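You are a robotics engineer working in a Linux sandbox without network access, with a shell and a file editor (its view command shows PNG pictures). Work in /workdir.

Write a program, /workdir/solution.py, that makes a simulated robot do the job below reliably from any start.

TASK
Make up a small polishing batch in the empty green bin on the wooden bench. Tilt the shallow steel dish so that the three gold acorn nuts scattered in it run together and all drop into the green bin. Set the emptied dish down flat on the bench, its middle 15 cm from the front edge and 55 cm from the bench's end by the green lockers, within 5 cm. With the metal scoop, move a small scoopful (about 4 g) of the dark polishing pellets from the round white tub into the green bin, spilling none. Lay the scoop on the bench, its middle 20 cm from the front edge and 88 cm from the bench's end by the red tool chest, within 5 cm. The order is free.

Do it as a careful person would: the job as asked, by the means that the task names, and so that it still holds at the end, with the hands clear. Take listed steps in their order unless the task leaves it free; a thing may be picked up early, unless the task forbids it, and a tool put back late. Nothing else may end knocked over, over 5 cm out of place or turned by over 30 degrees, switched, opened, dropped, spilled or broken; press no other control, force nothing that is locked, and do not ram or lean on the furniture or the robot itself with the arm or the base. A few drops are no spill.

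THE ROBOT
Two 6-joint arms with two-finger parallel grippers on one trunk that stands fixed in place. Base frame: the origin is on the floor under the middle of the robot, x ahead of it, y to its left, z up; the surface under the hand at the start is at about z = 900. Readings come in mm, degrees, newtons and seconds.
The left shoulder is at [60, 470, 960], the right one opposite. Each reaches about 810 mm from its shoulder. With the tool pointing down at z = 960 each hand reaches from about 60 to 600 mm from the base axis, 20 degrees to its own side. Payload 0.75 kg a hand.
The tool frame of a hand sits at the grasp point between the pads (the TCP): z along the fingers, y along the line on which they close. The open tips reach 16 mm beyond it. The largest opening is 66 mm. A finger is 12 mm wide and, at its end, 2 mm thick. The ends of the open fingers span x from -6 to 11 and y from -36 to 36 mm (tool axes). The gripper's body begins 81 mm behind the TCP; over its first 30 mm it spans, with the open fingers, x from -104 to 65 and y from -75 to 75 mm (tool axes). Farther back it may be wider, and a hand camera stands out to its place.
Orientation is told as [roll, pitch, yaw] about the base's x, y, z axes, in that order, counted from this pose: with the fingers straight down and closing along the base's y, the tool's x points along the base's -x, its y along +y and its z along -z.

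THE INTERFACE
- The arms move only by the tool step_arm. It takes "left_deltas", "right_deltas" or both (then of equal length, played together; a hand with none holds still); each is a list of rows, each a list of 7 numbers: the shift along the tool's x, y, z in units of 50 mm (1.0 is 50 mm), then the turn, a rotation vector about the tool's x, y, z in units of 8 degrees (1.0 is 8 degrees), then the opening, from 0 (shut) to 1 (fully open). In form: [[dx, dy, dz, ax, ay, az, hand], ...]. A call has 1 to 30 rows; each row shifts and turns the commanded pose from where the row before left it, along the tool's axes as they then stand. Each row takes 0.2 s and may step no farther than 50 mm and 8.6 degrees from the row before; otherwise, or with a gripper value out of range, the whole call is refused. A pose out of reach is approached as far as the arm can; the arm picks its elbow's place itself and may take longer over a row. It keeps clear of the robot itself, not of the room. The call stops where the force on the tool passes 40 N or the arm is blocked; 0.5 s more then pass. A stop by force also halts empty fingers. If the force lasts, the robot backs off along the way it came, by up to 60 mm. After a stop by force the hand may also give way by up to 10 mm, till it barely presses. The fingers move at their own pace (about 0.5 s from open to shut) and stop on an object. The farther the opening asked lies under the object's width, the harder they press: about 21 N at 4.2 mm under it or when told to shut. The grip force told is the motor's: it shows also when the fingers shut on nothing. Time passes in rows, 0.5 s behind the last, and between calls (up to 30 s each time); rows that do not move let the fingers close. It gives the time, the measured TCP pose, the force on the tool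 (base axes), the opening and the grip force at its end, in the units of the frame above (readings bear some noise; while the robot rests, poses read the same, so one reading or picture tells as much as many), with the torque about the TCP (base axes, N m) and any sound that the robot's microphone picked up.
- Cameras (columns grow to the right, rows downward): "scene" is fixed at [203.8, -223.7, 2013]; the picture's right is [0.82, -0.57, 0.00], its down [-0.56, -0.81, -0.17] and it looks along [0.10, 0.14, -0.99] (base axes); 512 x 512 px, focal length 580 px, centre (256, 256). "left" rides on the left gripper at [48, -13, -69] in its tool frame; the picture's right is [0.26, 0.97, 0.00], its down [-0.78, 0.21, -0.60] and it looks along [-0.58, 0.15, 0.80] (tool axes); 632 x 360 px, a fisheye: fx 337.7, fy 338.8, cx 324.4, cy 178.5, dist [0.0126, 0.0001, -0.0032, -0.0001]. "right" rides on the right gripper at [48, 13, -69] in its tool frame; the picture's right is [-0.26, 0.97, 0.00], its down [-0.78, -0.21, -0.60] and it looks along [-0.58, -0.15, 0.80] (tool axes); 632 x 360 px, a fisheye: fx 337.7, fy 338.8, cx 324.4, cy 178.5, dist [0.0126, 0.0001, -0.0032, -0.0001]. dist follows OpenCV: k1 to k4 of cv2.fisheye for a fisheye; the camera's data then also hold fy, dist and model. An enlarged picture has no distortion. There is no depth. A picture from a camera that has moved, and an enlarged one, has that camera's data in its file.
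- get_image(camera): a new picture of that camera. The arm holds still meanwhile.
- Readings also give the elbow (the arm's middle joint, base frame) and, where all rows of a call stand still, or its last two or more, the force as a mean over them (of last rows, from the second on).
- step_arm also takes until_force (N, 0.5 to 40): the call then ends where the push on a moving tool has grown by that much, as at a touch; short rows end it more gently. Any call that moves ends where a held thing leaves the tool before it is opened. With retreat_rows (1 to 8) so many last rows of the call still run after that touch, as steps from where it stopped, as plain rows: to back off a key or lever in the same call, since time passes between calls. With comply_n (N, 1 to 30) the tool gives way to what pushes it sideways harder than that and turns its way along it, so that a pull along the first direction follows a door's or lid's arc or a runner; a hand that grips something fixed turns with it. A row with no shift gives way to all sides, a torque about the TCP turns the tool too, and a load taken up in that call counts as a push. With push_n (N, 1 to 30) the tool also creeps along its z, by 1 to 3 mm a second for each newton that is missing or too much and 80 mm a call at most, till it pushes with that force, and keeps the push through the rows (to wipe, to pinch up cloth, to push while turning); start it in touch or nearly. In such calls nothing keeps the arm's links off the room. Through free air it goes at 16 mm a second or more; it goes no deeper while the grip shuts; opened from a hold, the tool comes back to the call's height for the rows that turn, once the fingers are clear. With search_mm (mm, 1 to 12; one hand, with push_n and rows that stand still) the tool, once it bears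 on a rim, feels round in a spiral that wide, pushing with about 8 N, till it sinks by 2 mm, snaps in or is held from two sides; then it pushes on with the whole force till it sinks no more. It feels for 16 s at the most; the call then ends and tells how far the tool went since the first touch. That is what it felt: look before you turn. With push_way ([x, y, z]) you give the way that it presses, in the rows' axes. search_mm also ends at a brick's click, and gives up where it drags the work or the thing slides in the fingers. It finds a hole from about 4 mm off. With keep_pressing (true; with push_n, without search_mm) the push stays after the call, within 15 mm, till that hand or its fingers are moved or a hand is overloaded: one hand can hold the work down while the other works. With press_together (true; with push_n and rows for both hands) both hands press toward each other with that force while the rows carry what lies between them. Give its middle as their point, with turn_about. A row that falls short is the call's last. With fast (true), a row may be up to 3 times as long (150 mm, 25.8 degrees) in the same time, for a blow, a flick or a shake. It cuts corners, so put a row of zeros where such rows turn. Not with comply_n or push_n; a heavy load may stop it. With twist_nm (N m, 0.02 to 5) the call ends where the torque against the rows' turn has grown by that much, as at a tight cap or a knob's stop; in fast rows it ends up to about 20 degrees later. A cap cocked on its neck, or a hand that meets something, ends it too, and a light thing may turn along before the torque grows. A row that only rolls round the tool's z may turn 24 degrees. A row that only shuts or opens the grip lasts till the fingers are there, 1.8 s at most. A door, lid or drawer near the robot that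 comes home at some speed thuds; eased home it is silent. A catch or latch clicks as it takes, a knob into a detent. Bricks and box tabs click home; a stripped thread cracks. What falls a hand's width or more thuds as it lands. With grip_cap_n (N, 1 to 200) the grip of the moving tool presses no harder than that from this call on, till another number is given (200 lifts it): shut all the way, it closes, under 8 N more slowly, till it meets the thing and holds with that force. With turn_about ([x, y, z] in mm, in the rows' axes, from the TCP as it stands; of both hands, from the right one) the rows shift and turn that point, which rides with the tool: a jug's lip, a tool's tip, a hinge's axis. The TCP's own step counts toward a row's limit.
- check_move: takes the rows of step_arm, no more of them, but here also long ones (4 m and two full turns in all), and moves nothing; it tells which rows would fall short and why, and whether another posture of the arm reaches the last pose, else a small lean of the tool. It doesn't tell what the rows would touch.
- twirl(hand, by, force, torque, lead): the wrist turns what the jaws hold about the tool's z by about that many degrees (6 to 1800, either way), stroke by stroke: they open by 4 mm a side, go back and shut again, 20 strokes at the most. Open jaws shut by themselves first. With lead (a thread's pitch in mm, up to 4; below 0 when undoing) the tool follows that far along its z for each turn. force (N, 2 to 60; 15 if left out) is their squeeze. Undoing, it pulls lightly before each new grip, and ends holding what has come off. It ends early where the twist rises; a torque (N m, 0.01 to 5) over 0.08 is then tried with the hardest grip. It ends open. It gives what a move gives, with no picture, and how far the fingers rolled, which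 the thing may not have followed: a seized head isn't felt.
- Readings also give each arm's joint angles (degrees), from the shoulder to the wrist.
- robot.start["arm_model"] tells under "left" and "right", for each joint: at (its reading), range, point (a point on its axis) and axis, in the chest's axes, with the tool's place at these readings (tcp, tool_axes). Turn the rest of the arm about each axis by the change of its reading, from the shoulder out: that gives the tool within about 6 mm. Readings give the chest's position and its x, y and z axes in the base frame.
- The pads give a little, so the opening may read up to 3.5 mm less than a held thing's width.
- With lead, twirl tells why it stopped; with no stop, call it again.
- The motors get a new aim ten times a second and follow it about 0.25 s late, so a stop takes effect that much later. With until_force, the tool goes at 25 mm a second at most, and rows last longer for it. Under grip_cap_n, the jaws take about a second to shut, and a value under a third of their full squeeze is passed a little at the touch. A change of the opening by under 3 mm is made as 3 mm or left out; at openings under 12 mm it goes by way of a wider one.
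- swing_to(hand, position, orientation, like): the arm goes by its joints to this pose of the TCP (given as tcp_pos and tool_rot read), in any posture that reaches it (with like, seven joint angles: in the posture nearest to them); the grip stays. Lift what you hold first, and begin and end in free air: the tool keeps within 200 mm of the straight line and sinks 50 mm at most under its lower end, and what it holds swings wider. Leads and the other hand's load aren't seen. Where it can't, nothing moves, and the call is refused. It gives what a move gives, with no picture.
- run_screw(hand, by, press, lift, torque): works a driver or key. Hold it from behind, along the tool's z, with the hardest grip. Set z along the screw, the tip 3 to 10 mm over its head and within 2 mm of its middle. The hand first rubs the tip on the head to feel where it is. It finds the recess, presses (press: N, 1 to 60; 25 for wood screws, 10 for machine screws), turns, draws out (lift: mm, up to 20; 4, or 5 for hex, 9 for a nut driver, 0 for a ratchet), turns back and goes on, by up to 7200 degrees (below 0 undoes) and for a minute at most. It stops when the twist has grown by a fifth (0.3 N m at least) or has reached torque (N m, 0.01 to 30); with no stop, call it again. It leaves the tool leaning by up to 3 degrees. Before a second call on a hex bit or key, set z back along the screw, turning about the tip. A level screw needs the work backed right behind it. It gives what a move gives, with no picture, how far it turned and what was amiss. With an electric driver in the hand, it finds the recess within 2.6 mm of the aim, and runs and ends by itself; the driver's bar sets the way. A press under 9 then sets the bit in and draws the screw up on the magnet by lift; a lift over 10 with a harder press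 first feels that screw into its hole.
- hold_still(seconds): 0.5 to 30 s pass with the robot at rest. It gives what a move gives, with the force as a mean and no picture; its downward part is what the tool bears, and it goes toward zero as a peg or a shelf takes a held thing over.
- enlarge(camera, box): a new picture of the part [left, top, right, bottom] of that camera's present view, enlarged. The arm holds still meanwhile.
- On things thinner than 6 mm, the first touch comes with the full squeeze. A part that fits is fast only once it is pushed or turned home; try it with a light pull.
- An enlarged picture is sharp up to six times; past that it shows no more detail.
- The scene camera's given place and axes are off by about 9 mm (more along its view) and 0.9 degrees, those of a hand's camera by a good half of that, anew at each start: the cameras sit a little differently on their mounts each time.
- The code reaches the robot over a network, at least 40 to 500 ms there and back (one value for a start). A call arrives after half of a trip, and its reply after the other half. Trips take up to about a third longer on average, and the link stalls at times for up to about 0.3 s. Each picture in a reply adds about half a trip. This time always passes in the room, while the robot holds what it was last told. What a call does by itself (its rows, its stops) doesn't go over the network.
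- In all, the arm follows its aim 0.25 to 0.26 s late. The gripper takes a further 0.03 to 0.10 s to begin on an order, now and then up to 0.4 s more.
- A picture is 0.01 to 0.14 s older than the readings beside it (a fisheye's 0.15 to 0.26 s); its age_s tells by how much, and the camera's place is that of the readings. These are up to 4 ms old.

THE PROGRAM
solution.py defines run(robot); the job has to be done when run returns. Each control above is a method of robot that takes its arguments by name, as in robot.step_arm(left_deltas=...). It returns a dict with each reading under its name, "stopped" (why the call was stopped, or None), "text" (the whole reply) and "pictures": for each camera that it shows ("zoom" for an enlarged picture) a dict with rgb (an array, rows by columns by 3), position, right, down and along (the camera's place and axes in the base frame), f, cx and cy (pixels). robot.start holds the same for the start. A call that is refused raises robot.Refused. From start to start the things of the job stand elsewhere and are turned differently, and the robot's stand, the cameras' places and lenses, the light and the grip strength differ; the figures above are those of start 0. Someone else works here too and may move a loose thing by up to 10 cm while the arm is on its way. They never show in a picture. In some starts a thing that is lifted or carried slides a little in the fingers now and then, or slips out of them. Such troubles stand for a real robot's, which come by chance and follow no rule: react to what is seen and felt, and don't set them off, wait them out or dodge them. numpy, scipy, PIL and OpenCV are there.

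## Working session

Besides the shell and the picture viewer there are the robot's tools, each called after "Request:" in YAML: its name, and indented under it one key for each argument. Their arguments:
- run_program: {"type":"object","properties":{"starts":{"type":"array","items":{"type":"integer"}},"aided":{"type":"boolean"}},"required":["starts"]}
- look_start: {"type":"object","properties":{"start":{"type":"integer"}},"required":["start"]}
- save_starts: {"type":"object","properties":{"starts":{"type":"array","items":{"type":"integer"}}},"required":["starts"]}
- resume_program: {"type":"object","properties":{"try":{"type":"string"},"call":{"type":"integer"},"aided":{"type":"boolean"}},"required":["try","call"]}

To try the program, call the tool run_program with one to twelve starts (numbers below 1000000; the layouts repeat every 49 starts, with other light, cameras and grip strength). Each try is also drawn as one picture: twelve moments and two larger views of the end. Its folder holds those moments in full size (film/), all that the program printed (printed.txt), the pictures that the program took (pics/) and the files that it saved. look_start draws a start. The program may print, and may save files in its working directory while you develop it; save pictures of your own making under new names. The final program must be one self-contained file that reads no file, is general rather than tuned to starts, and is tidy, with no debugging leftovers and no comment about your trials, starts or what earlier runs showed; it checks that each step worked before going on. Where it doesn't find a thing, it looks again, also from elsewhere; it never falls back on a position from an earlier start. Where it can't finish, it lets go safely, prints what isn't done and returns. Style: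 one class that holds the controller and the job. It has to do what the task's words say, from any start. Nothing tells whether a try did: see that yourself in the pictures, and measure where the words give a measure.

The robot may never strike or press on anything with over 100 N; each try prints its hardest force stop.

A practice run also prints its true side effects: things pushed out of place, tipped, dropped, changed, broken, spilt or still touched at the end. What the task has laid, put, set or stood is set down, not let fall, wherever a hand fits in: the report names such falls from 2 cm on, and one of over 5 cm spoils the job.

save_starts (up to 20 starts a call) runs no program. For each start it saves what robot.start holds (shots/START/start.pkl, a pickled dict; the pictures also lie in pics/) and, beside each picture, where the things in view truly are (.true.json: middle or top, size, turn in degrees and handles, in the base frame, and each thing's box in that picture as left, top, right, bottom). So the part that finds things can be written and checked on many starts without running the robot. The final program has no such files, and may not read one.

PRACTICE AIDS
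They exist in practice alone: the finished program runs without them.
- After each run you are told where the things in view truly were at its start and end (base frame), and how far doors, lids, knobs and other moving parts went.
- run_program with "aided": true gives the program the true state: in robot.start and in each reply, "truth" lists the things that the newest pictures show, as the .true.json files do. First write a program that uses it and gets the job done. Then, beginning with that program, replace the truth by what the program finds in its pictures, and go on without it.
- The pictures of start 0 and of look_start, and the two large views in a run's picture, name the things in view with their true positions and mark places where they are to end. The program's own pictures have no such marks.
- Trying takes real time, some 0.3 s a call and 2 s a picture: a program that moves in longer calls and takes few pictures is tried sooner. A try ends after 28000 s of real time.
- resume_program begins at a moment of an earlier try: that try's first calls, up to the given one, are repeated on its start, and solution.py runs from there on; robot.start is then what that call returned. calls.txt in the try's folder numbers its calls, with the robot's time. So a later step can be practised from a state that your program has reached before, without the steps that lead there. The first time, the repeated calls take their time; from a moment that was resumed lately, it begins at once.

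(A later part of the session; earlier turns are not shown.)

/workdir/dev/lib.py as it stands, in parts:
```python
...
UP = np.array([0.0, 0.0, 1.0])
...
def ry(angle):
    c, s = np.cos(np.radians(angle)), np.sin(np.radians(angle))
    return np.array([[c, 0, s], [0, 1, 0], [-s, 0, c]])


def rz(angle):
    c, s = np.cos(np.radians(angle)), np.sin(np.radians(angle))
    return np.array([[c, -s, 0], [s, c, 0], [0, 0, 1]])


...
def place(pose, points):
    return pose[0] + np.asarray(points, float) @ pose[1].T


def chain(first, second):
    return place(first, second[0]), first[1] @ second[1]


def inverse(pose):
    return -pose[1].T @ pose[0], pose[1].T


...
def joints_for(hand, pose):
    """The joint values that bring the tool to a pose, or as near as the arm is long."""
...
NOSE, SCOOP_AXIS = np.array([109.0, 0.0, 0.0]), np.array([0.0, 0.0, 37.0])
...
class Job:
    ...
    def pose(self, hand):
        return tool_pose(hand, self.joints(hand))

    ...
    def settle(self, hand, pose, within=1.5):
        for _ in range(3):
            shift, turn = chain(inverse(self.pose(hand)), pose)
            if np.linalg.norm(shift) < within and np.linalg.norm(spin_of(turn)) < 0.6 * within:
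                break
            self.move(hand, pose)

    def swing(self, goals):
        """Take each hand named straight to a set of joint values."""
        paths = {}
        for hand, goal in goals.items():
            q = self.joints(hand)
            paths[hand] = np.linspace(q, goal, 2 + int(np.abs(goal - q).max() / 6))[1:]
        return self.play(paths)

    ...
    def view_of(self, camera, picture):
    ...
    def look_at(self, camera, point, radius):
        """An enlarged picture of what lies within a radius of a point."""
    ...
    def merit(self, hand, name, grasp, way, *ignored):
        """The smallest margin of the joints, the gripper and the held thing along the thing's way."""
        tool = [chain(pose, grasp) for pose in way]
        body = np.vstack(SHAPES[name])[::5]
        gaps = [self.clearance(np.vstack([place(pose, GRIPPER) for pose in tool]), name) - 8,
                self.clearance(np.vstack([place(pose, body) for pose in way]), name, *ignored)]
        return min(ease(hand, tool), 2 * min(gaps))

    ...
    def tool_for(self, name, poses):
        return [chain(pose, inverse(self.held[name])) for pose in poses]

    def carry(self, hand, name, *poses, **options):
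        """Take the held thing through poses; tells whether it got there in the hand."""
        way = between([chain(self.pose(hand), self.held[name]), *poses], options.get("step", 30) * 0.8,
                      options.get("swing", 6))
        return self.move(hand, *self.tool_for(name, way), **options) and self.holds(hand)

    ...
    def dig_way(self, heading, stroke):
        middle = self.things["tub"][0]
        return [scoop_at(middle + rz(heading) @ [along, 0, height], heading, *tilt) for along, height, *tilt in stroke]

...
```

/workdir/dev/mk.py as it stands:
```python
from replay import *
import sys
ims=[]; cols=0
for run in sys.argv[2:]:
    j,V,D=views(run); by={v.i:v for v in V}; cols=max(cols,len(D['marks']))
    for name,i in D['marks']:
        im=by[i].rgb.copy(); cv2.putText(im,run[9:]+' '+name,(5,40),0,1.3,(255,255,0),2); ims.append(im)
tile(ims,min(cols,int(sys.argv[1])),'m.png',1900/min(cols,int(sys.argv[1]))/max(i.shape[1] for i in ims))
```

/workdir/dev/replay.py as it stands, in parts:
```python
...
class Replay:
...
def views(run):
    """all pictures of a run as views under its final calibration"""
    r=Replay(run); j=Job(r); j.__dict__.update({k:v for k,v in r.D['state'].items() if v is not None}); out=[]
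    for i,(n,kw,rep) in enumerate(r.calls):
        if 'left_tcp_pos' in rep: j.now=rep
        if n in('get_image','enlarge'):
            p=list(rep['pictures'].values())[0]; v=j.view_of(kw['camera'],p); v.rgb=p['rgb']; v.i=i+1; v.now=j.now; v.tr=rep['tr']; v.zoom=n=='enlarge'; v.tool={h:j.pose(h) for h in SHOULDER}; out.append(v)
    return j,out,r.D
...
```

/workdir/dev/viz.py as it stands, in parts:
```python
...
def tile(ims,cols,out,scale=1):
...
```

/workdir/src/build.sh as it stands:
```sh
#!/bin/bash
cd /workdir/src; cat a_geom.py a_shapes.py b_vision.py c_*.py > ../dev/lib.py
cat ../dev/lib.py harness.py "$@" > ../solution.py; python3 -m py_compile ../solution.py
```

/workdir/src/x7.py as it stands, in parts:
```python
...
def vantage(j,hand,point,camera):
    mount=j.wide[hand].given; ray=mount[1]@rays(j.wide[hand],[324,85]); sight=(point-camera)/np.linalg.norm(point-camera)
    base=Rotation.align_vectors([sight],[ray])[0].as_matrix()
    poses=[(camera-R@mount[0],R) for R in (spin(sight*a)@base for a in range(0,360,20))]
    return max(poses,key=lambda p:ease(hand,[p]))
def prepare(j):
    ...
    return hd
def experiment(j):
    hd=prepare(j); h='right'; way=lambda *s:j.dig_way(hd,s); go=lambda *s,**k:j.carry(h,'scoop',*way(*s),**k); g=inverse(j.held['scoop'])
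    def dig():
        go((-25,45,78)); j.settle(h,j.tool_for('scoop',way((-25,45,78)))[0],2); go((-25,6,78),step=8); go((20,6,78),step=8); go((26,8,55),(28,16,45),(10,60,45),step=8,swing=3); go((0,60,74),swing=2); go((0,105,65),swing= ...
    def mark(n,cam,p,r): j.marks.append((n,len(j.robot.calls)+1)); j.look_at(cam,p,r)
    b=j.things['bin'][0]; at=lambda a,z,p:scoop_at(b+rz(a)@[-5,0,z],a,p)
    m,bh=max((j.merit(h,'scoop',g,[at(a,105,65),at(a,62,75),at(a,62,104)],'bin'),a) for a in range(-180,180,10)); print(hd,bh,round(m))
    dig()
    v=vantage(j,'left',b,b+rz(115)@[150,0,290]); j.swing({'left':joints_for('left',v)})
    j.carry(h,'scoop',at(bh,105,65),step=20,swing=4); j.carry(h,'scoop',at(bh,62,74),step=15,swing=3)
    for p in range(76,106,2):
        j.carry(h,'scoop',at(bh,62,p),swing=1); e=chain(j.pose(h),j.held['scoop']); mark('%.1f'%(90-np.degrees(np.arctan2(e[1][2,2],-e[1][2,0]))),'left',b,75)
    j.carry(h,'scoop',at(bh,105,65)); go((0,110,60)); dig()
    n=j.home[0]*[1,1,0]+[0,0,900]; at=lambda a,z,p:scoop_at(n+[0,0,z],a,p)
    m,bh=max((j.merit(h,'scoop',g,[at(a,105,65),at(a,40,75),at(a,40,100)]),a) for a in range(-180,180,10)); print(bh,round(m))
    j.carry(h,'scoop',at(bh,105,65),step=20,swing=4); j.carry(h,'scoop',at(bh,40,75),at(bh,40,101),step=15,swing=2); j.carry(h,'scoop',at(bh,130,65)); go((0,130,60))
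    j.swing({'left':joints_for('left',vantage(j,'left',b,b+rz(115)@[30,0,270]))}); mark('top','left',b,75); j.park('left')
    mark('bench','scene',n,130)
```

View /workdir/dev/m.png

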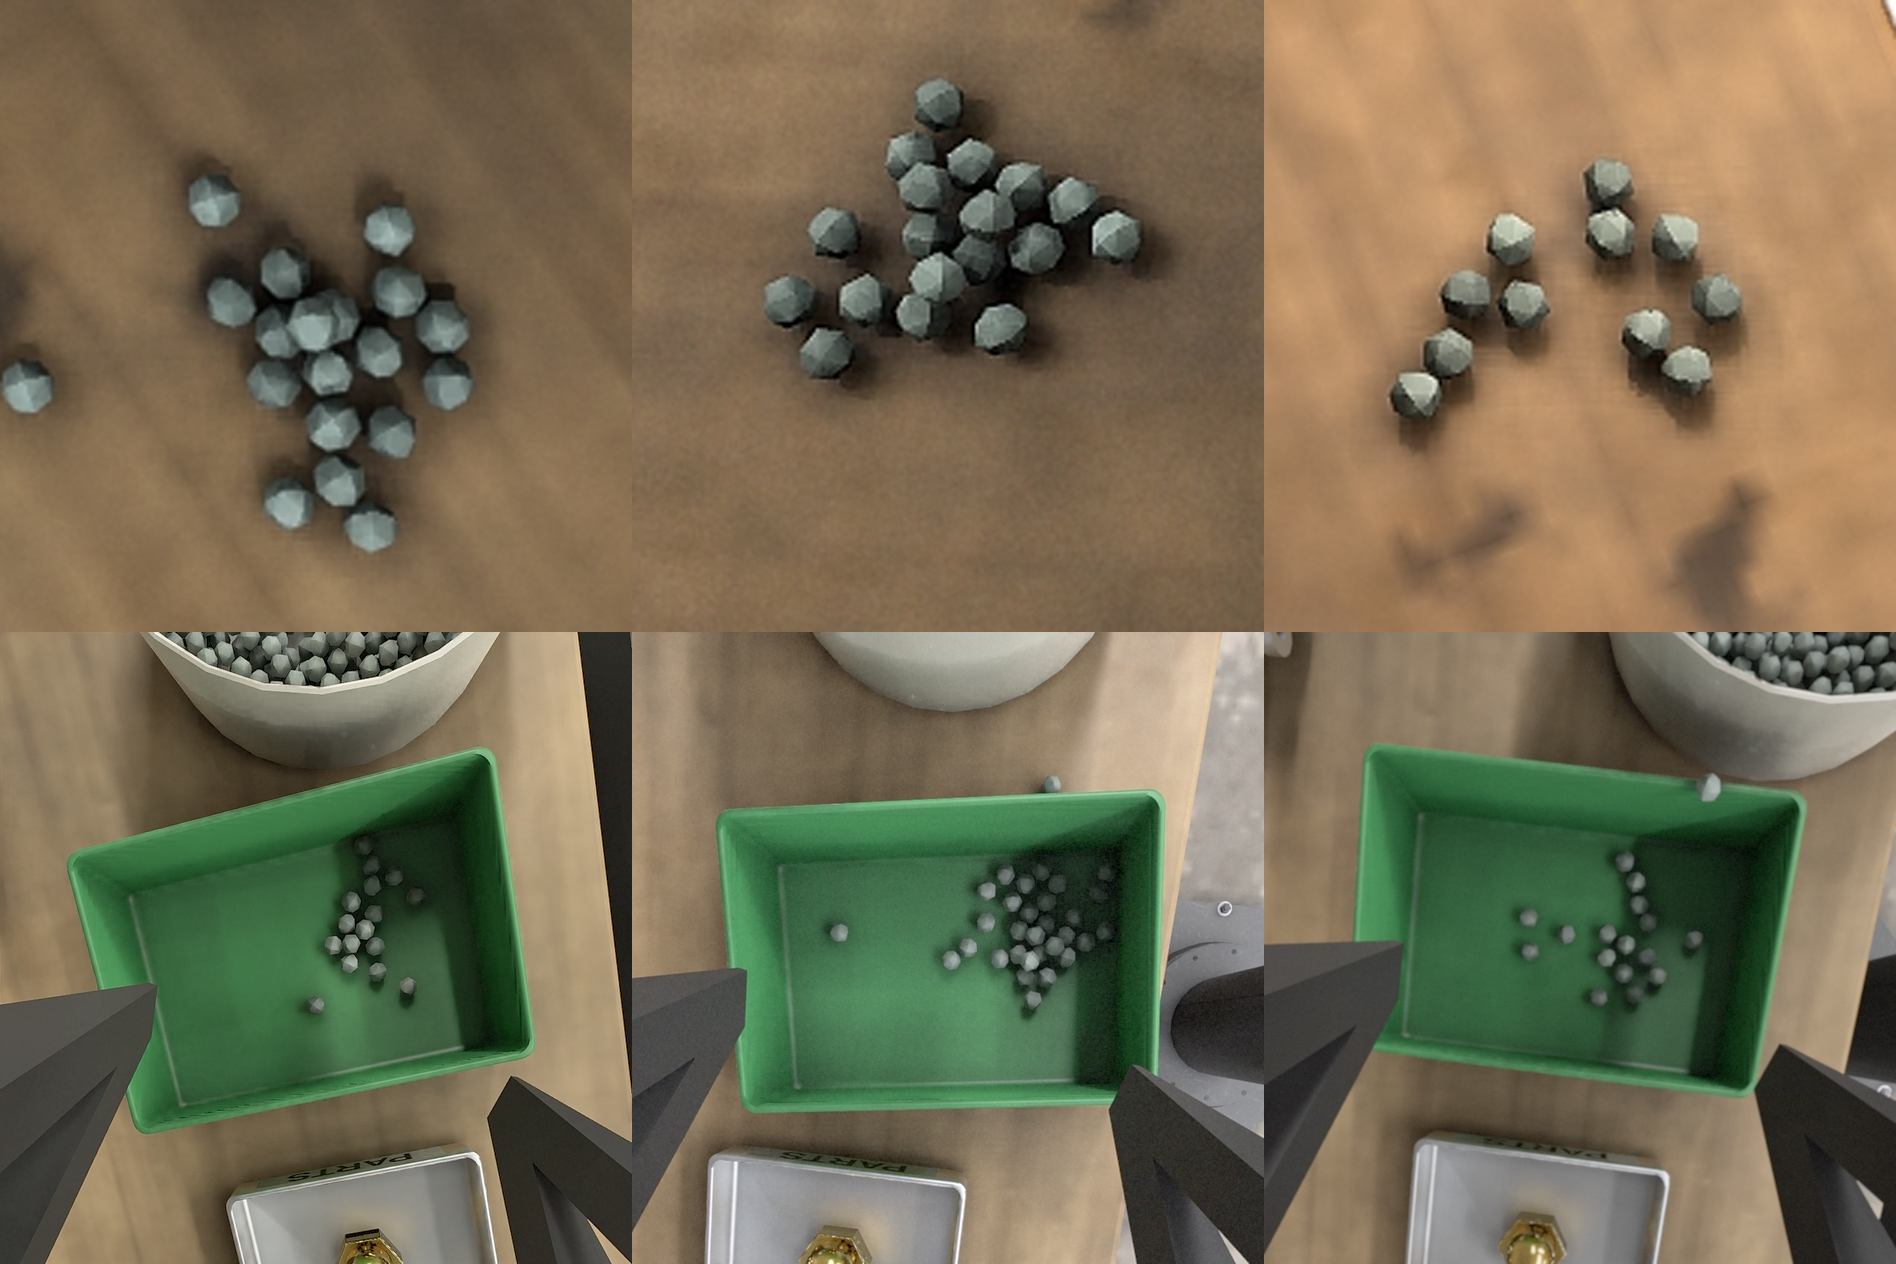

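```bash
cd /workdir/src; python3 - <<'E'
s=open('x7.py').read()
s=s[:s.index('def experiment')]
s+='''def experiment(j):
    hd=prepare(j); h='right'; way=lambda *s:j.dig_way(hd,s); go=lambda *s,**k:j.carry(h,'scoop',*way(*s),**k); g=inverse(j.held['scoop'])
    def dig():
        go((-25,45,78)); j.settle(h,j.tool_for('scoop',way((-25,45,78)))[0],2); go((-25,6,78),step=8); go((20,6,78),step=8); go((26,8,55),(28,16,45),(10,60,45),step=8,swing=3); go((-10,60,82),swing=2); go((0,105,50),swing=3)
    def mark(n,cam,p,r): j.marks.append((n,len(j.robot.calls)+1)); j.look_at(cam,p,r)
    def own(n): j.marks.append((n,len(j.robot.calls)+1)); j.view_of(h,j.robot.enlarge(camera=h,box=[452,0,632,180])['pictures']['zoom'])
    b=j.things['bin'][0]
    def at(a,z,p,s=0):
        R=rz(a)@ry(p)@rz(s); return b+rz(a)@[10,0,z]-R@[104,-0.45*s,16],R
    m,bh=max((j.merit(h,'scoop',g,[at(a,105,60),at(a,90,70),at(a,90,70,-60)],'bin'),a) for a in range(-180,180,10)); print(hd,bh,round(m))
    dig(); own('full')
    top=joints_for('left',vantage(j,'left',b,b+rz(115)@[35,0,270])); aside=top+[40,0,0,0,0,0]
    j.swing({'left':aside})
    for s in list(range(18,62,4))+[0]:
        j.carry(h,'scoop',at(bh,105,60),at(bh,90,70),at(bh,90,70,-s*.7),step=20,swing=4)
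        if s: j.carry(h,'scoop',at(bh,90,70,-s),swing=1.5)
        else: j.carry(h,'scoop',at(bh,75,80),at(bh,75,104),swing=2)
        j.carry(h,'scoop',at(bh,90,70),at(bh,105,60),*way((0,105,50)),step=25,swing=5)
        own('own%d'%s); j.swing({'left':top}); mark('bin%d'%s,'left',b,55); j.swing({'left':aside})
'''
open('x8.py','w').write(s)
E
./build.sh x8.py
```

```text
(no output)
```

Request:
run_program:
  starts: [0,9,24]
  aided: true

```text
start 0: the program ran to its end; ended at 366 s after 162 calls; force stops 0; side effects: media scoop was dropped, not set down; flour scoop was let fall 6 cm into its place; picture: runs/024_start0/film.png
truly, at the start (base frame, mm): parts dish middle [370.0, 200.0, 912.0], turned 0.0 degrees; finished bin middle [370.0, 30.0, 930.0], turned 90.0 degrees; tarnished acorn nut middle [340.0, 220.0, 919.0], turned 0.0 degrees; tarnished acorn nut middle [370.0, 175.0, 919.0], turned 0.0 degrees; tarnished acorn nut middle [400.0, 220.0, 919.0], turned 0.0 degrees; main bench top top [630.0, -200.0, 900.0], turned -90.0 degrees; flour scoop middle [361.0, -332.0, 921.0], turned 177.0 degrees; tub of tumbling media middle [330.0, -127.0, 940.0], turned 92.0 degrees; idle screw middle [549.0, -350.0, 970.0], turned to 0.0 degrees (shut 0.0, open 180.0); carburettor top middle [600.0, -350.0, 1025.0], turned -90.0 degrees; new spark plug middle [590.0, 460.0, 944.0], turned 0.0 degrees; used spark plug middle [590.0, 420.0, 944.0], turned 0.0 degrees; horn fuse middle [600.0, -514.0, 937.0], turned -90.0 degrees; choke knob middle [628.0, -388.0, 998.0], slid to -0.0 (shut 0.0, open 15.0); sooty spark plug middle [590.0, 380.0, 944.0], turned 0.0 degrees; lamp fuse middle [600.0, -560.0, 937.0], turned -90.0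 degrees
truly, at the end (base frame, mm): parts dish middle [370.0, 200.0, 912.0], turned 0.0 degrees; finished bin middle [370.0, 30.0, 930.0], turned 90.0 degrees; tarnished acorn nut middle [340.0, 220.0, 919.0], turned 0.0 degrees; tarnished acorn nut middle [370.0, 175.0, 919.0], turned 0.0 degrees; tarnished acorn nut middle [400.0, 220.0, 919.0], turned 0.0 degrees; main bench top top [630.0, -200.0, 900.0], turned -90.0 degrees; flour scoop middle [321.0, -361.0, 921.0], turned 164.0 degrees; tub of tumbling media middle [330.0, -127.0, 940.0], turned 92.0 degrees; new spark plug middle [590.0, 460.0, 944.0], turned 0.0 degrees; spark plug rack middle [590.0, 400.0, 912.0], turned -90.0 degrees; flat lamp battery middle [590.0, 220.0, 911.0], turned -90.0 degrees; fitted spark plug middle [600.0, -65.0, 1001.0], turned -90.0 degrees; cylinder head middle [588.0, -100.0, 947.0], turned -90.0 degrees; flat lamp battery middle [590.0, 130.0, 911.0], turned -90.0 degrees; idle screw middle [549.0, -350.0, 970.0], turned to 0.0 degrees (shut 0.0, open 180.0); brass spacer middle [610.0, 640.0, 907.0], turned 0.0 degrees
truly, parts that move: idle screw turns from 0 (shut) to 180 (open) degrees: 0 at the start, 0 to 0 on the way, 0 at the end; choke knob slides from 0 (shut) to 15 (open) mm: -0 at the start, -0 to -0 on the way, -0 at the end; remote button slides from 0 (shut) to 5 (open) mm: -0 at the start, -0 to -0 on the way, -0 at the end; relay drawer slides from 0 (shut) to 304 (open) mm: 0 at the start, 0 to 0 on the way, 0 at the end; bearing drawer slides from 0 (shut) to 304 (open) mm: 0 at the start, 0 to 0 on the way, 0 at the end; fuse drawer slides from 0 (shut) to 304 (open) mm: 0 at the start, 0 to 0 on the way, 0 at the end
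STOP 64 stopped in row 5 (right hand): the held thing left the tool; the commanded pose is now the
-170 -160 30

start 9: the program ran to its end; ended at 327 s after 147 calls; force stops 0; side effects: media scoop is still touched; picture: runs/024_start9/film.png
truly, at the start (base frame, mm): parts dish middle [470.0, 200.0, 912.0], turned 0.0 degrees; finished bin middle [430.0, 33.0, 930.0], turned -82.0 degrees; tarnished acorn nut middle [440.0, 220.0, 919.0], turned 0.0 degrees; tarnished acorn nut middle [470.0, 175.0, 919.0], turned 0.0 degrees; tarnished acorn nut middle [500.0, 220.0, 919.0], turned 0.0 degrees; main bench top top [730.0, -200.0, 900.0], turned -90.0 degrees; flour scoop middle [521.0, -349.0, 921.0], turned -32.0 degrees; tub of tumbling media middle [448.0, -153.0, 940.0], turned 95.0 degrees; idle screw middle [649.0, -350.0, 970.0], turned to 0.0 degrees (shut 0.0, open 180.0); bearing drawer middle [490.0, -444.0, 767.0], slid to 0.0 (shut 0.0, open 304.0); relay drawer middle [490.0, 533.0, 767.0], slid to 0.0 (shut 0.0, open 304.0); carburettor top middle [700.0, -350.0, 1025.0], turned -90.0 degrees; new spark plug middle [690.0, 460.0, 944.0], turned 0.0 degrees; used spark plug middle [690.0, 420.0, 944.0], turned 0.0 degrees
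truly, at the end (base frame, mm): parts dish middle [470.0, 200.0, 912.0], turned 0.0 degrees; finished bin middle [430.0, 33.0, 930.0], turned -82.0 degrees; tarnished acorn nut middle [440.0, 220.0, 919.0], turned 0.0 degrees; tarnished acorn nut middle [470.0, 175.0, 919.0], turned 0.0 degrees; tarnished acorn nut middle [500.0, 220.0, 919.0], turned 0.0 degrees; main bench top top [730.0, -200.0, 900.0], turned -90.0 degrees; flour scoop middle [513.0, -170.0, 1075.0], turned -10.0 degrees; tub of tumbling media middle [448.0, -154.0, 940.0], turned 95.0 degrees; sooty spark plug middle [690.0, 380.0, 944.0], turned 0.0 degrees; used spark plug middle [690.0, 420.0, 944.0], turned 0.0 degrees; new spark plug middle [690.0, 460.0, 944.0], turned 0.0 degrees; spark plug rack middle [690.0, 400.0, 912.0], turned -90.0 degrees; fitted spark plug middle [700.0, -65.0, 1001.0], turned -90.0 degrees; flat lamp battery middle [690.0, 220.0, 911.0], turned -90.0 degrees; cylinder head middle [688.0, -100.0, 947.0], turned -90.0 degrees; idle screw middle [649.0, -350.0, 970.0], turned to 0.0 degrees (shut 0.0, open 180.0)
truly, parts that move: idle screw turns from 0 (shut) to 180 (open) degrees: 0 at the start, 0 to 0 on the way, 0 at the end; bearing drawer slides from 0 (shut) to 304 (open) mm: 0 at the start, 0 to 0 on the way, 0 at the end; relay drawer slides from 0 (shut) to 304 (open) mm: 0 at the start, 0 to 0 on the way, 0 at the end; choke knob slides from 0 (shut) to 15 (open) mm: -0 at the start, -0 to -0 on the way, -0 at the end; fuse drawer slides from 0 (shut) to 304 (open) mm: 0 at the start, 0 to 0 on the way, 0 at the end; voltage dial turns from 0 (shut) to 180 (open) degrees: 0 at the start, 0 to 0 on the way, 0 at the end; spark test button slides from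 0 (shut) to 5 (open) mm: -0 at the start, -0 to -0 on the way, -0 at the end
170 -160 19

start 24: the program ran to its end; ended at 359 s after 151 calls; force stops 0; side effects: none; picture: runs/024_start24/film.png
truly, at the start (base frame, mm): parts dish middle [420.0, 200.0, 912.0], turned 0.0 degrees; finished bin middle [381.0, 39.0, 930.0], turned 94.0 degrees; tarnished acorn nut middle [390.0, 220.0, 919.0], turned 0.0 degrees; tarnished acorn nut middle [420.0, 175.0, 919.0], turned 0.0 degrees; tarnished acorn nut middle [450.0, 220.0, 919.0], turned 0.0 degrees; main bench top top [680.0, -200.0, 900.0], turned -90.0 degrees; flour scoop middle [400.0, -432.0, 921.0], turned -174.0 degrees; tub of tumbling media middle [430.0, -153.0, 940.0], turned 87.0 degrees; idle screw middle [599.0, -350.0, 970.0], turned to 0.0 degrees (shut 0.0, open 180.0); carburettor top middle [650.0, -350.0, 1025.0], turned -90.0 degrees; new spark plug middle [640.0, 460.0, 944.0], turned 0.0 degrees; used spark plug middle [640.0, 420.0, 944.0], turned 0.0 degrees; sooty spark plug middle [640.0, 380.0, 944.0], turned 0.0 degrees; horn fuse middle [650.0, -514.0, 937.0], turned -90.0 degrees; bearing drawer middle [440.0, -444.0, 767.0], slid to 0.0 (shut 0.0, open 304.0); choke knob middle [678.0, -388.0, 998.0], slid to -0.0 (shut 0.0, open 15.0)
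truly, at the end (base frame, mm): parts dish middle [420.0, 200.0, 912.0], turned 0.0 degrees; finished bin middle [381.0, 39.0, 930.0], turned 94.0 degrees; tarnished acorn nut middle [390.0, 220.0, 919.0], turned 0.0 degrees; tarnished acorn nut middle [420.0, 175.0, 919.0], turned 0.0 degrees; tarnished acorn nut middle [450.0, 220.0, 919.0], turned 0.0 degrees; main bench top top [680.0, -200.0, 900.0], turned -90.0 degrees; flour scoop middle [395.0, -455.0, 921.0], turned -170.0 degrees; tub of tumbling media middle [430.0, -153.0, 940.0], turned 87.0 degrees; sooty spark plug middle [640.0, 380.0, 944.0], turned 0.0 degrees; used spark plug middle [640.0, 420.0, 944.0], turned 0.0 degrees; new spark plug middle [640.0, 460.0, 944.0], turned 0.0 degrees; spark plug rack middle [640.0, 400.0, 912.0], turned -90.0 degrees; fitted spark plug middle [650.0, -65.0, 1001.0], turned -90.0 degrees; cylinder head middle [638.0, -100.0, 947.0], turned -90.0 degrees; flat lamp battery middle [640.0, 220.0, 911.0], turned -90.0 degrees; idle screw middle [599.0, -350.0, 970.0], turned to 0.0 degrees (shut 0.0, open 180.0)
truly, parts that move: idle screw turns from 0 (shut) to 180 (open) degrees: 0 at the start, 0 to 0 on the way, 0 at the end; bearing drawer slides from 0 (shut) to 304 (open) mm: 0 at the start, 0 to 0 on the way, 0 at the end; choke knob slides from 0 (shut) to 15 (open) mm: -0 at the start, -0 to -0 on the way, -0 at the end; relay drawer slides from 0 (shut) to 304 (open) mm: 0 at the start, 0 to 0 on the way, 0 at the end; voltage dial turns from 0 (shut) to 180 (open) degrees: 0 at the start, 0 to 0 on the way, 0 at the end; spark test button slides from 0 (shut) to 5 (open) mm: -0 at the start, -0 to -0 on the way, -0 at the end
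STOP 53 stopped in row 4 (right hand): the held thing left the tool; the commanded pose is now the
-180 -160 28
```

```bash
cd /workdir/dev; cat > r22.py <<'E'
from replay import *
import sys
run,a,b=sys.argv[1],int(sys.argv[2]),int(sys.argv[3]); name=sys.argv[4] if len(sys.argv)>4 else 'flour scoop'; h='right' if 'scoop' in name else 'left'
D=Replay(run).D
for i,(n,kw,rep) in enumerate(D['calls']):
    if a<=i+1<=b:
        t=rep['tr'].get(name,[{}])[0]
        print(i+1,n[:6],rep.get('clock'),*([rep[h+'_tcp_pos'],rep[h+'_width'],rep[h+'_grip_force'],rep[h+'_contact_force']] if h+'_width' in rep else []),t.get('centre'),t.get('yaw'),t.get('tilt'),rep.get('sound',''),(rep.get('stopped') or '')[:70])
E
python3 r22.py 024_start0 45 65; python3 r22.py 024_start24 46 54;  python3 mk.py 9 024_start9
```

```text
45 enlarg None [361.0, -332.0, 921.0] 177.0 0  
46 step_a 64.4 [341.5, -342.8, 964.8] 23.0 0.0 [0.4, 1.9, 6.2] [361.0, -332.0, 921.0] 177.0 0  
47 step_a 65.9 [341.4, -347.4, 937.9] 23.0 0.1 [-0.3, 1.0, 7.1] [361.0, -332.0, 921.0] 177.0 0  
48 step_a 67.3 [341.8, -347.6, 936.9] 1.9 20.9 [-1.4, 0.2, 6.2] [362.0, -332.0, 921.0] 177.0 0  
49 step_a 68.6 [340.3, -344.1, 952.2] 3.4 0.1 [1.4, -0.9, -10.1] [360.0, -331.0, 921.0] 175.0 1  
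50 step_a 69.9 [340.3, -343.5, 953.6] 23.0 0.0 [3.9, 1.4, -5.7] [360.0, -331.0, 921.0] 177.0 0  
51 step_a 71.9 [339.8, -342.6, 1021.9] 23.0 0.1 [1.2, -0.4, -8.2] [360.0, -331.0, 921.0] 177.0 0  
52 step_a 73.2 [338.6, -343.9, 1112.0] 23.0 0.1 [-9.3, -6.2, -9.1] [360.0, -331.0, 921.0] 177.0 0  
53 step_a 78.2 [172.3, -635.7, 1231.3] 23.0 0.0 [2.3, -1.8, -5.7] [360.0, -331.0, 921.0] 177.0 0  
54 enlarg None [360.0, -331.0, 921.0] 177.0 0  
55 step_a 79.6 [171.9, -635.7, 1231.6] 23.0 0.0 [3.2, -1.9, -5.6] [360.0, -331.0, 921.0] 177.0 0  
56 step_a 84.6 [341.6, -340.4, 1105.5] 23.0 0.1 [2.6, -0.3, 7.0] [360.0, -331.0, 921.0] 177.0 0  
57 step_a 86.2 [339.4, -336.7, 996.7] 23.0 0.1 [2.5, 0.2, 6.4] [360.0, -331.0, 921.0] 177.0 0  
58 get_im None [360.0, -331.0, 921.0] 177.0 0  
59 enlarg None [360.0, -331.0, 921.0] 177.0 0  
60 step_a 88.2 [339.5, -341.0, 966.1] 23.0 0.0 [1.8, 0.7, 7.1] [360.0, -331.0, 921.0] 177.0 0  
61 step_a 89.8 [339.6, -344.0, 937.1] 23.0 0.1 [0.7, 1.8, 6.0] [360.0, -330.0, 920.0] 177.0 3  
62 step_a 91.1 [339.8, -344.5, 936.4] 2.2 21.7 [3.0, 3.8, 10.8] [360.0, -330.0, 920.0] 177.0 4  
63 step_a 92.4 [340.9, -346.1, 953.1] 1.9 21.2 [1.1, 0.7, -10.9] [361.0, -331.0, 936.0] 177.0 4  
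64 step_a 94.7 [338.0, -345.5, 1074.3] 0.0 15.9 [5.0, 2.9, 5.9] [320.0, -363.0, 922.0] 164.0 26  stopped in row 5 (right hand): the held thing left the tool; the comma
65 enlarg None [321.0, -362.0, 921.0] 164.0 24  
46 step_a 63.1 [382.3, -445.6, 962.7] 23.5 0.0 [1.7, 1.8, 7.5] [400.0, -432.0, 921.0] -174.0 0  
47 step_a 64.6 [384.3, -450.8, 935.7] 23.5 0.1 [2.4, 1.6, 6.3] [400.0, -432.0, 921.0] -174.0 0  
48 step_a 65.5 [381.6, -448.4, 933.9] 23.5 0.1 [14.0, 0.9, -1.0] [400.0, -430.0, 920.0] -174.0 4  
49 step_a 66.4 [381.3, -450.7, 936.0] 23.5 0.0 [-0.4, 0.8, -9.0] [400.0, -431.0, 921.0] -174.0 1  
50 step_a 67.3 [385.9, -448.8, 939.3] 23.5 0.1 [-6.2, -1.6, -5.1] [400.0, -432.0, 921.0] -174.0 0  
51 step_a 68.7 [386.3, -448.3, 939.9] 2.0 21.9 [-6.1, -2.4, 0.3] [404.0, -431.0, 921.0] -173.0 0  
52 step_a 69.8 [380.4, -449.9, 948.5] 2.0 21.9 [-1.3, 1.3, -12.4] [398.0, -432.0, 929.0] -173.0 2  
53 step_a 71.8 [380.2, -452.0, 1030.8] 0.0 15.5 [0.5, -0.8, 1.3] [395.0, -456.0, 921.0] -170.0 23  stopped in row 4 (right hand): the held thing left the tool; the comma
54 enlarg None [395.0, -456.0, 921.0] -170.0 23  
```

View /workdir/dev/m.png

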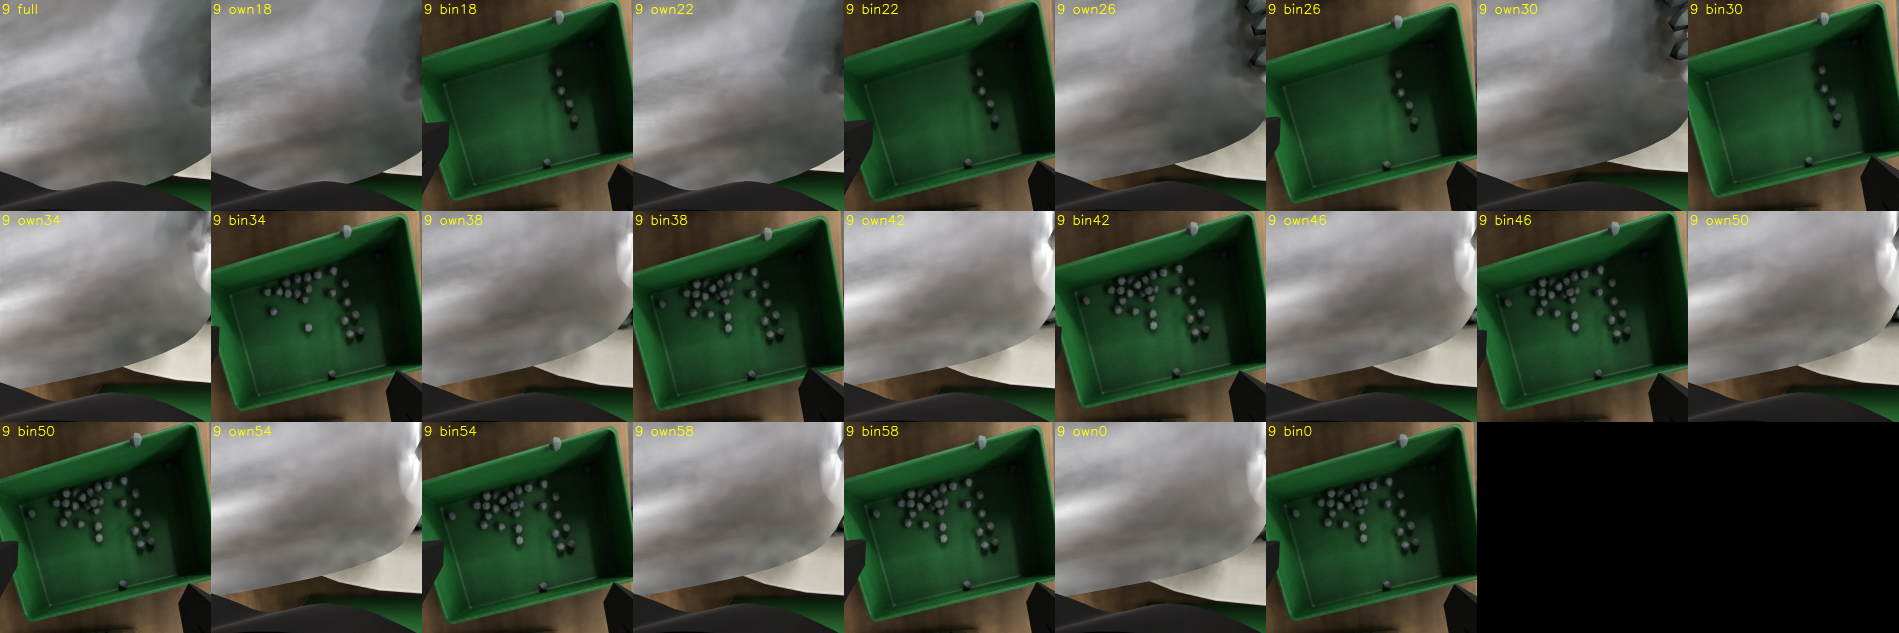

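```bash
cd /workdir/dev; cat > r20.py <<'E'
from replay import *
import sys
for run in sys.argv[1:]:
    j,V,D=views(run); print(run); last=None; tub0=None
    for i,(n,kw,rep) in enumerate(D['calls']):
        if 'right_tcp_pos' in rep: j.now=rep
        tr=rep['tr']
        if 'tub of tumbling media' in tr:
            tub=np.array(tr['tub of tumbling media'][0]['centre'])
            if tub0 is None: tub0=tub; g=tub-40*UP-j.things['tub'][0]
        if n=='step_arm' and 'flour scoop' in tr and rep['right_width']<6:
            t=tr['flour scoop'][0]; e=chain(j.pose('right'),j.held['scoop']); x=np.r_[(np.array(t['handles'][0])-g-e[0])@e[1],(np.array(t['centre'])-g-e[0])@e[1]]
            if last is None or np.abs(x-last).max()>3 or rep['right_grip_force']<15: print(i+1,rep['clock'],(place(e,NOSE)-j.things['tub'][0]).round(),round(-np.degrees(np.arcsin(e[1][2,0]))),x.round(),'tub',(tub-tub0)[:2],rep['right_width'],rep['right_grip_force']); last=x
E
python3 r20.py 024_start9 023_start0 023_start9 023_start7 021_start32 021_start39; python3 - <<'E'
import json,numpy as np
F=[[json.load(open(f'/workdir/shots/{s}/pics/000_{c}.json'))[k] for k in('f','cx','cy')] for s in range(60) for c in('right',)]
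print(np.min(F,0),np.max(F,0),np.std(F,0))
E
```

```text
024_start9
49 59.0 [ -18. -132.   -1.] 0 [-67.   2.  26.  -2.   4.  22.] tub [0. 0.] 1.9 29.6
54 64.7 [ -2.   2. 110.] 54 [-64.   0.  26.   2.   1.  23.] tub [0. 0.] 1.9 29.5
59 75.6 [-12.   3.  56.] 44 [-64.   2.  24.   1.   2.  19.] tub [0. 0.] 1.9 29.6
64 92.2 [-19. 195.  65.] 67 [-63.   1.  21.   3.   2.  17.] tub [0. 0.] 1.9 30.4
78 128.1 [-19. 199.  77.] 64 [-62.   4.  11.   3.   4.   7.] tub [0. 0.] 1.8 30.6
94 172.9 [  1.  -0. 106.] 49 [-65.   4.   9.   1.   5.   4.] tub [0. 0.] 1.8 30.3
100 187.6 [-20. 205.  92.] 47 [-63.   7.   8.   2.   8.   4.] tub [0. 0.] 1.8 30.4
106 205.5 [-21. 206.  85.] 56 [-62.   5.   5.   3.   6.   0.] tub [0. 0.] 1.9 30.5
023_start0
51 70.3 [ 140. -216.    4.] 0 [-66.   2.  21.   0.   4.  18.] tub [0. 0.] 1.9 21.0
53 73.3 [ 138. -213.  134.] 0 [-65.   1.  19.   1.   3.  15.] tub [0. 0.] 1.9 21.0
100 139.5 [ 45. 150. 100.] 64 [-66.  -1.  13.  -2.   0.   9.] tub [0. 0.] 1.9 20.3
107 156.9 [-1. -1. 56.] 74 [-67.   0.   7.  -2.  -0.   4.] tub [0. 0.] 1.9 20.9
023_start9
52 61.4 [ -15. -135.    1.] 1 [-67.   4.  24.  -1.   5.  20.] tub [0. 0.] 1.9 29.7
66 90.3 [-18. 191. 104.] 65 [-64.   1.  20.   2.   3.  15.] tub [0. 0.] 1.9 30.0
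80 99.9 [-15. 188.  62.] 88 [-62.   1.  15.   2.   3.  12.] tub [0. 0.] 1.9 29.7
99 113.8 [ -1.   1. 101.] 59 [-64.  -0.  20.   1.   2.  15.] tub [0. 0.] 1.9 30.2
103 118.7 [27. -5.  9.] 78 [-64.   1.  23.   1.   2.  18.] tub [0. 0.] 1.9 29.5
105 125.4 [-13.   4.  57.] 44 [-65.   1.  18.   1.   3.  14.] tub [0. 0.] 1.9 30.2
023_start7
51 78.6 [ 117. -150.    6.] -1 [-66.   3.  22.   0.   5.  18.] tub [0. 0.] 1.8 32.9
56 89.9 [ -0.  -5. 112.] 49 [-69.   3.  19.  -3.   5.  17.] tub [0. 0.] 1.8 33.0
65 110.2 [-1. -1. 56.] 74 [-68.   5.  12.  -2.   6.   8.] tub [0. 0.] 1.8 32.8
68 119.2 [ 73. 158. 100.] 65 [-71.   4.   9.  -5.   4.   5.] tub [0. 0.] 1.8 32.9
69 121.1 [ 72. 161.  51.] 74 [-70.   4.   5.  -4.   4.   2.] tub [0. 0.] 1.8 33.0
105 163.1 [-20.  -3.   8.] 78 [-69.   7.   6.  -4.   6.  -5.] tub [0. 0.] 2.0 32.4
106 168.0 [-11.  -1.  54.] 44 [-68.   5.   3.  -3.   4.  -0.] tub [0. 0.] 1.8 32.8
109 177.7 [  24. -219.  102.] 64 [-65.   3.   0.   1.   3.  -2.] tub [0. 0.] 1.8 33.0
110 184.0 [  30. -219.   43.] 78 [-63.   4.  -4.   2.   3.  -5.] tub [0. 0.] 1.8 32.9
112 189.8 [ -1.   2. 127.] 60 [-68.   6.  -3.  -2.   5.  -4.] tub [0. 0.] 1.8 33.2
021_start32
49 61.9 [-108. -240.    1.] 0 [-65.   0.  23.   1.   1.  20.] tub [0. 0.] 1.9 33.1
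021_start39
51 58.0 [ 125. -135.    3.] 1 [-78.   0.  19. -12.   2.  16.] tub [0. 0.] 1.9 33.1
56 66.9 [ 10.   4. 123.] 46 [-58.  -4.  25.   8.  -3.  22.] tub [0. 0.] 1.8 33.1
57 68.7 [32. 16. 34.] 77 [-61.  -5.  29.   4.  -2.  27.] tub [0. 0.] 1.8 32.4
63 81.1 [-13.  -7.  68.] 38 [-57.  -3.  23.   8.  -1.  20.] tub [-9. -3.] 1.9 33.1
66 83.0 [-8. -3. 60.] 54 [-58.  -4.  26.   7.  -2.  23.] tub [-9. -3.] 1.8 33.0
70 87.3 [-10.  -3.  62.] 69 [-60.  -5.  28.   5.  -3.  26.] tub [-9. -3.] 1.8 32.5
71 89.5 [-13. -10.  88.] 41 [-57.  -3.  24.   8.  -2.  21.] tub [-9. -3.] 1.8 32.9
74 93.0 [-9. -4. 64.] 80 [-62.  -6.  29.   4.  -3.  27.] tub [-9. -3.] 1.8 33.4
75 95.6 [-12.  -7.  85.] 40 [-57.  -4.  24.   9.  -1.  21.] tub [-9. -3.] 1.8 33.1
78 99.7 [-9. -5. 65.] 90 [-64.  -5.  31.   2.  -3.  28.] tub [-9. -3.] 1.8 33.2
79 102.9 [-13.  -7.  86.] 40 [-57.  -3.  23.   8.  -1.  20.] tub [-9. -3.] 1.8 33.1
82 107.6 [-7. -5. 70.] 80 [-66.  -5.  31.  -0.  -2.  28.] tub [-9. -3.] 1.8 33.0
83 111.4 [-15.  -7.  81.] 40 [-57.  -3.  24.   8.  -1.  21.] tub [-9. -3.] 1.8 33.1
86 117.0 [-8. -5. 71.] 70 [-67.  -4.  31.  -1.  -2.  28.] tub [-9. -3.] 1.8 32.4
87 121.1 [-13. -10.  79.] 40 [-57.  -3.  24.   9.  -1.  20.] tub [-9. -3.] 1.8 32.9
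90 123.2 [15. 12. 37.] 77 [-61.  -3.  29.   5.  -1.  26.] tub [-9. -3.] 1.8 32.5
94 131.9 [-18. -10.  76.] 40 [-57.  -2.  24.   8.  -1.  21.] tub [-9. -3.] 1.8 32.8
[337.7 324.4 178.5] [337.7 324.4 178.5] [3.97903932e-13 0.00000000e+00 0.00000000e+00]
```

```bash
cd /workdir/dev; python3 - <<'E'
import pickle
s=pickle.load(open('/workdir/shots/0/start.pkl','rb'))
for j in s['arm_model']['right']['joints'] if 'joints' in s['arm_model']['right'] else s['arm_model']['right'].items(): print(j)
E
cat > r23.py <<'E'
from replay import *
j,V,D=views('020_start14'); by={v.i:v for v in V}
ims=[cv2.resize(by[i].rgb[:200,:200],None,fx=3,fy=3,interpolation=cv2.INTER_CUBIC) for n,i in D['marks']][:3]
j,V,D=views('023_start9'); by={v.i:v for v in V}
ims+=[by[i].rgb for n,i in D['marks']][:1]
j,V,D=views('023_start7'); by={v.i:v for v in V}
ims+=[by[i].rgb for n,i in D['marks']][:1]
ims+=[v.rgb for v in V if v.camera=='right' and not v.zoom][-1:]
tile(ims,3,'m.png')
E
python3 r23.py
```

```text
('at', [-0.08, -19.24, 0.0, 90.71, -0.12, 108.87, -0.22])
('range', [[-175.0, 175.0], [-104.0, 70.0], [0.0, 0.0], [2.0, 178.0], [-175.0, 175.0], [-105.0, 126.0], [-175.0, 175.0]])
('point', [[60.0, -470.0, -48.1], [60.0, -470.0, 0.0], [60.0, -470.0, 0.0], [17.4, -469.9, 302.9], [207.0, -470.2, 366.4], [301.8, -470.3, 398.2], [301.2, -470.5, 293.4]])
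('axis', [[0.0, 0.0, 1.0], [0.0013, 1.0, 0.0], [0.0, 0.0, 0.0], [0.0013, 1.0, 0.0], [0.9482, -0.0012, 0.3177], [0.002, 1.0, -0.002], [-0.006, -0.002, -1.0]])
('slides', [False, False, False, False, False, False, False])
('tcp', [300.7, -470.7, 198.4])
('tool_axes', [[-1.0, -0.001, 0.0052], [-0.001, 1.0, -0.002], [-0.0052, -0.002, -1.0]])
```

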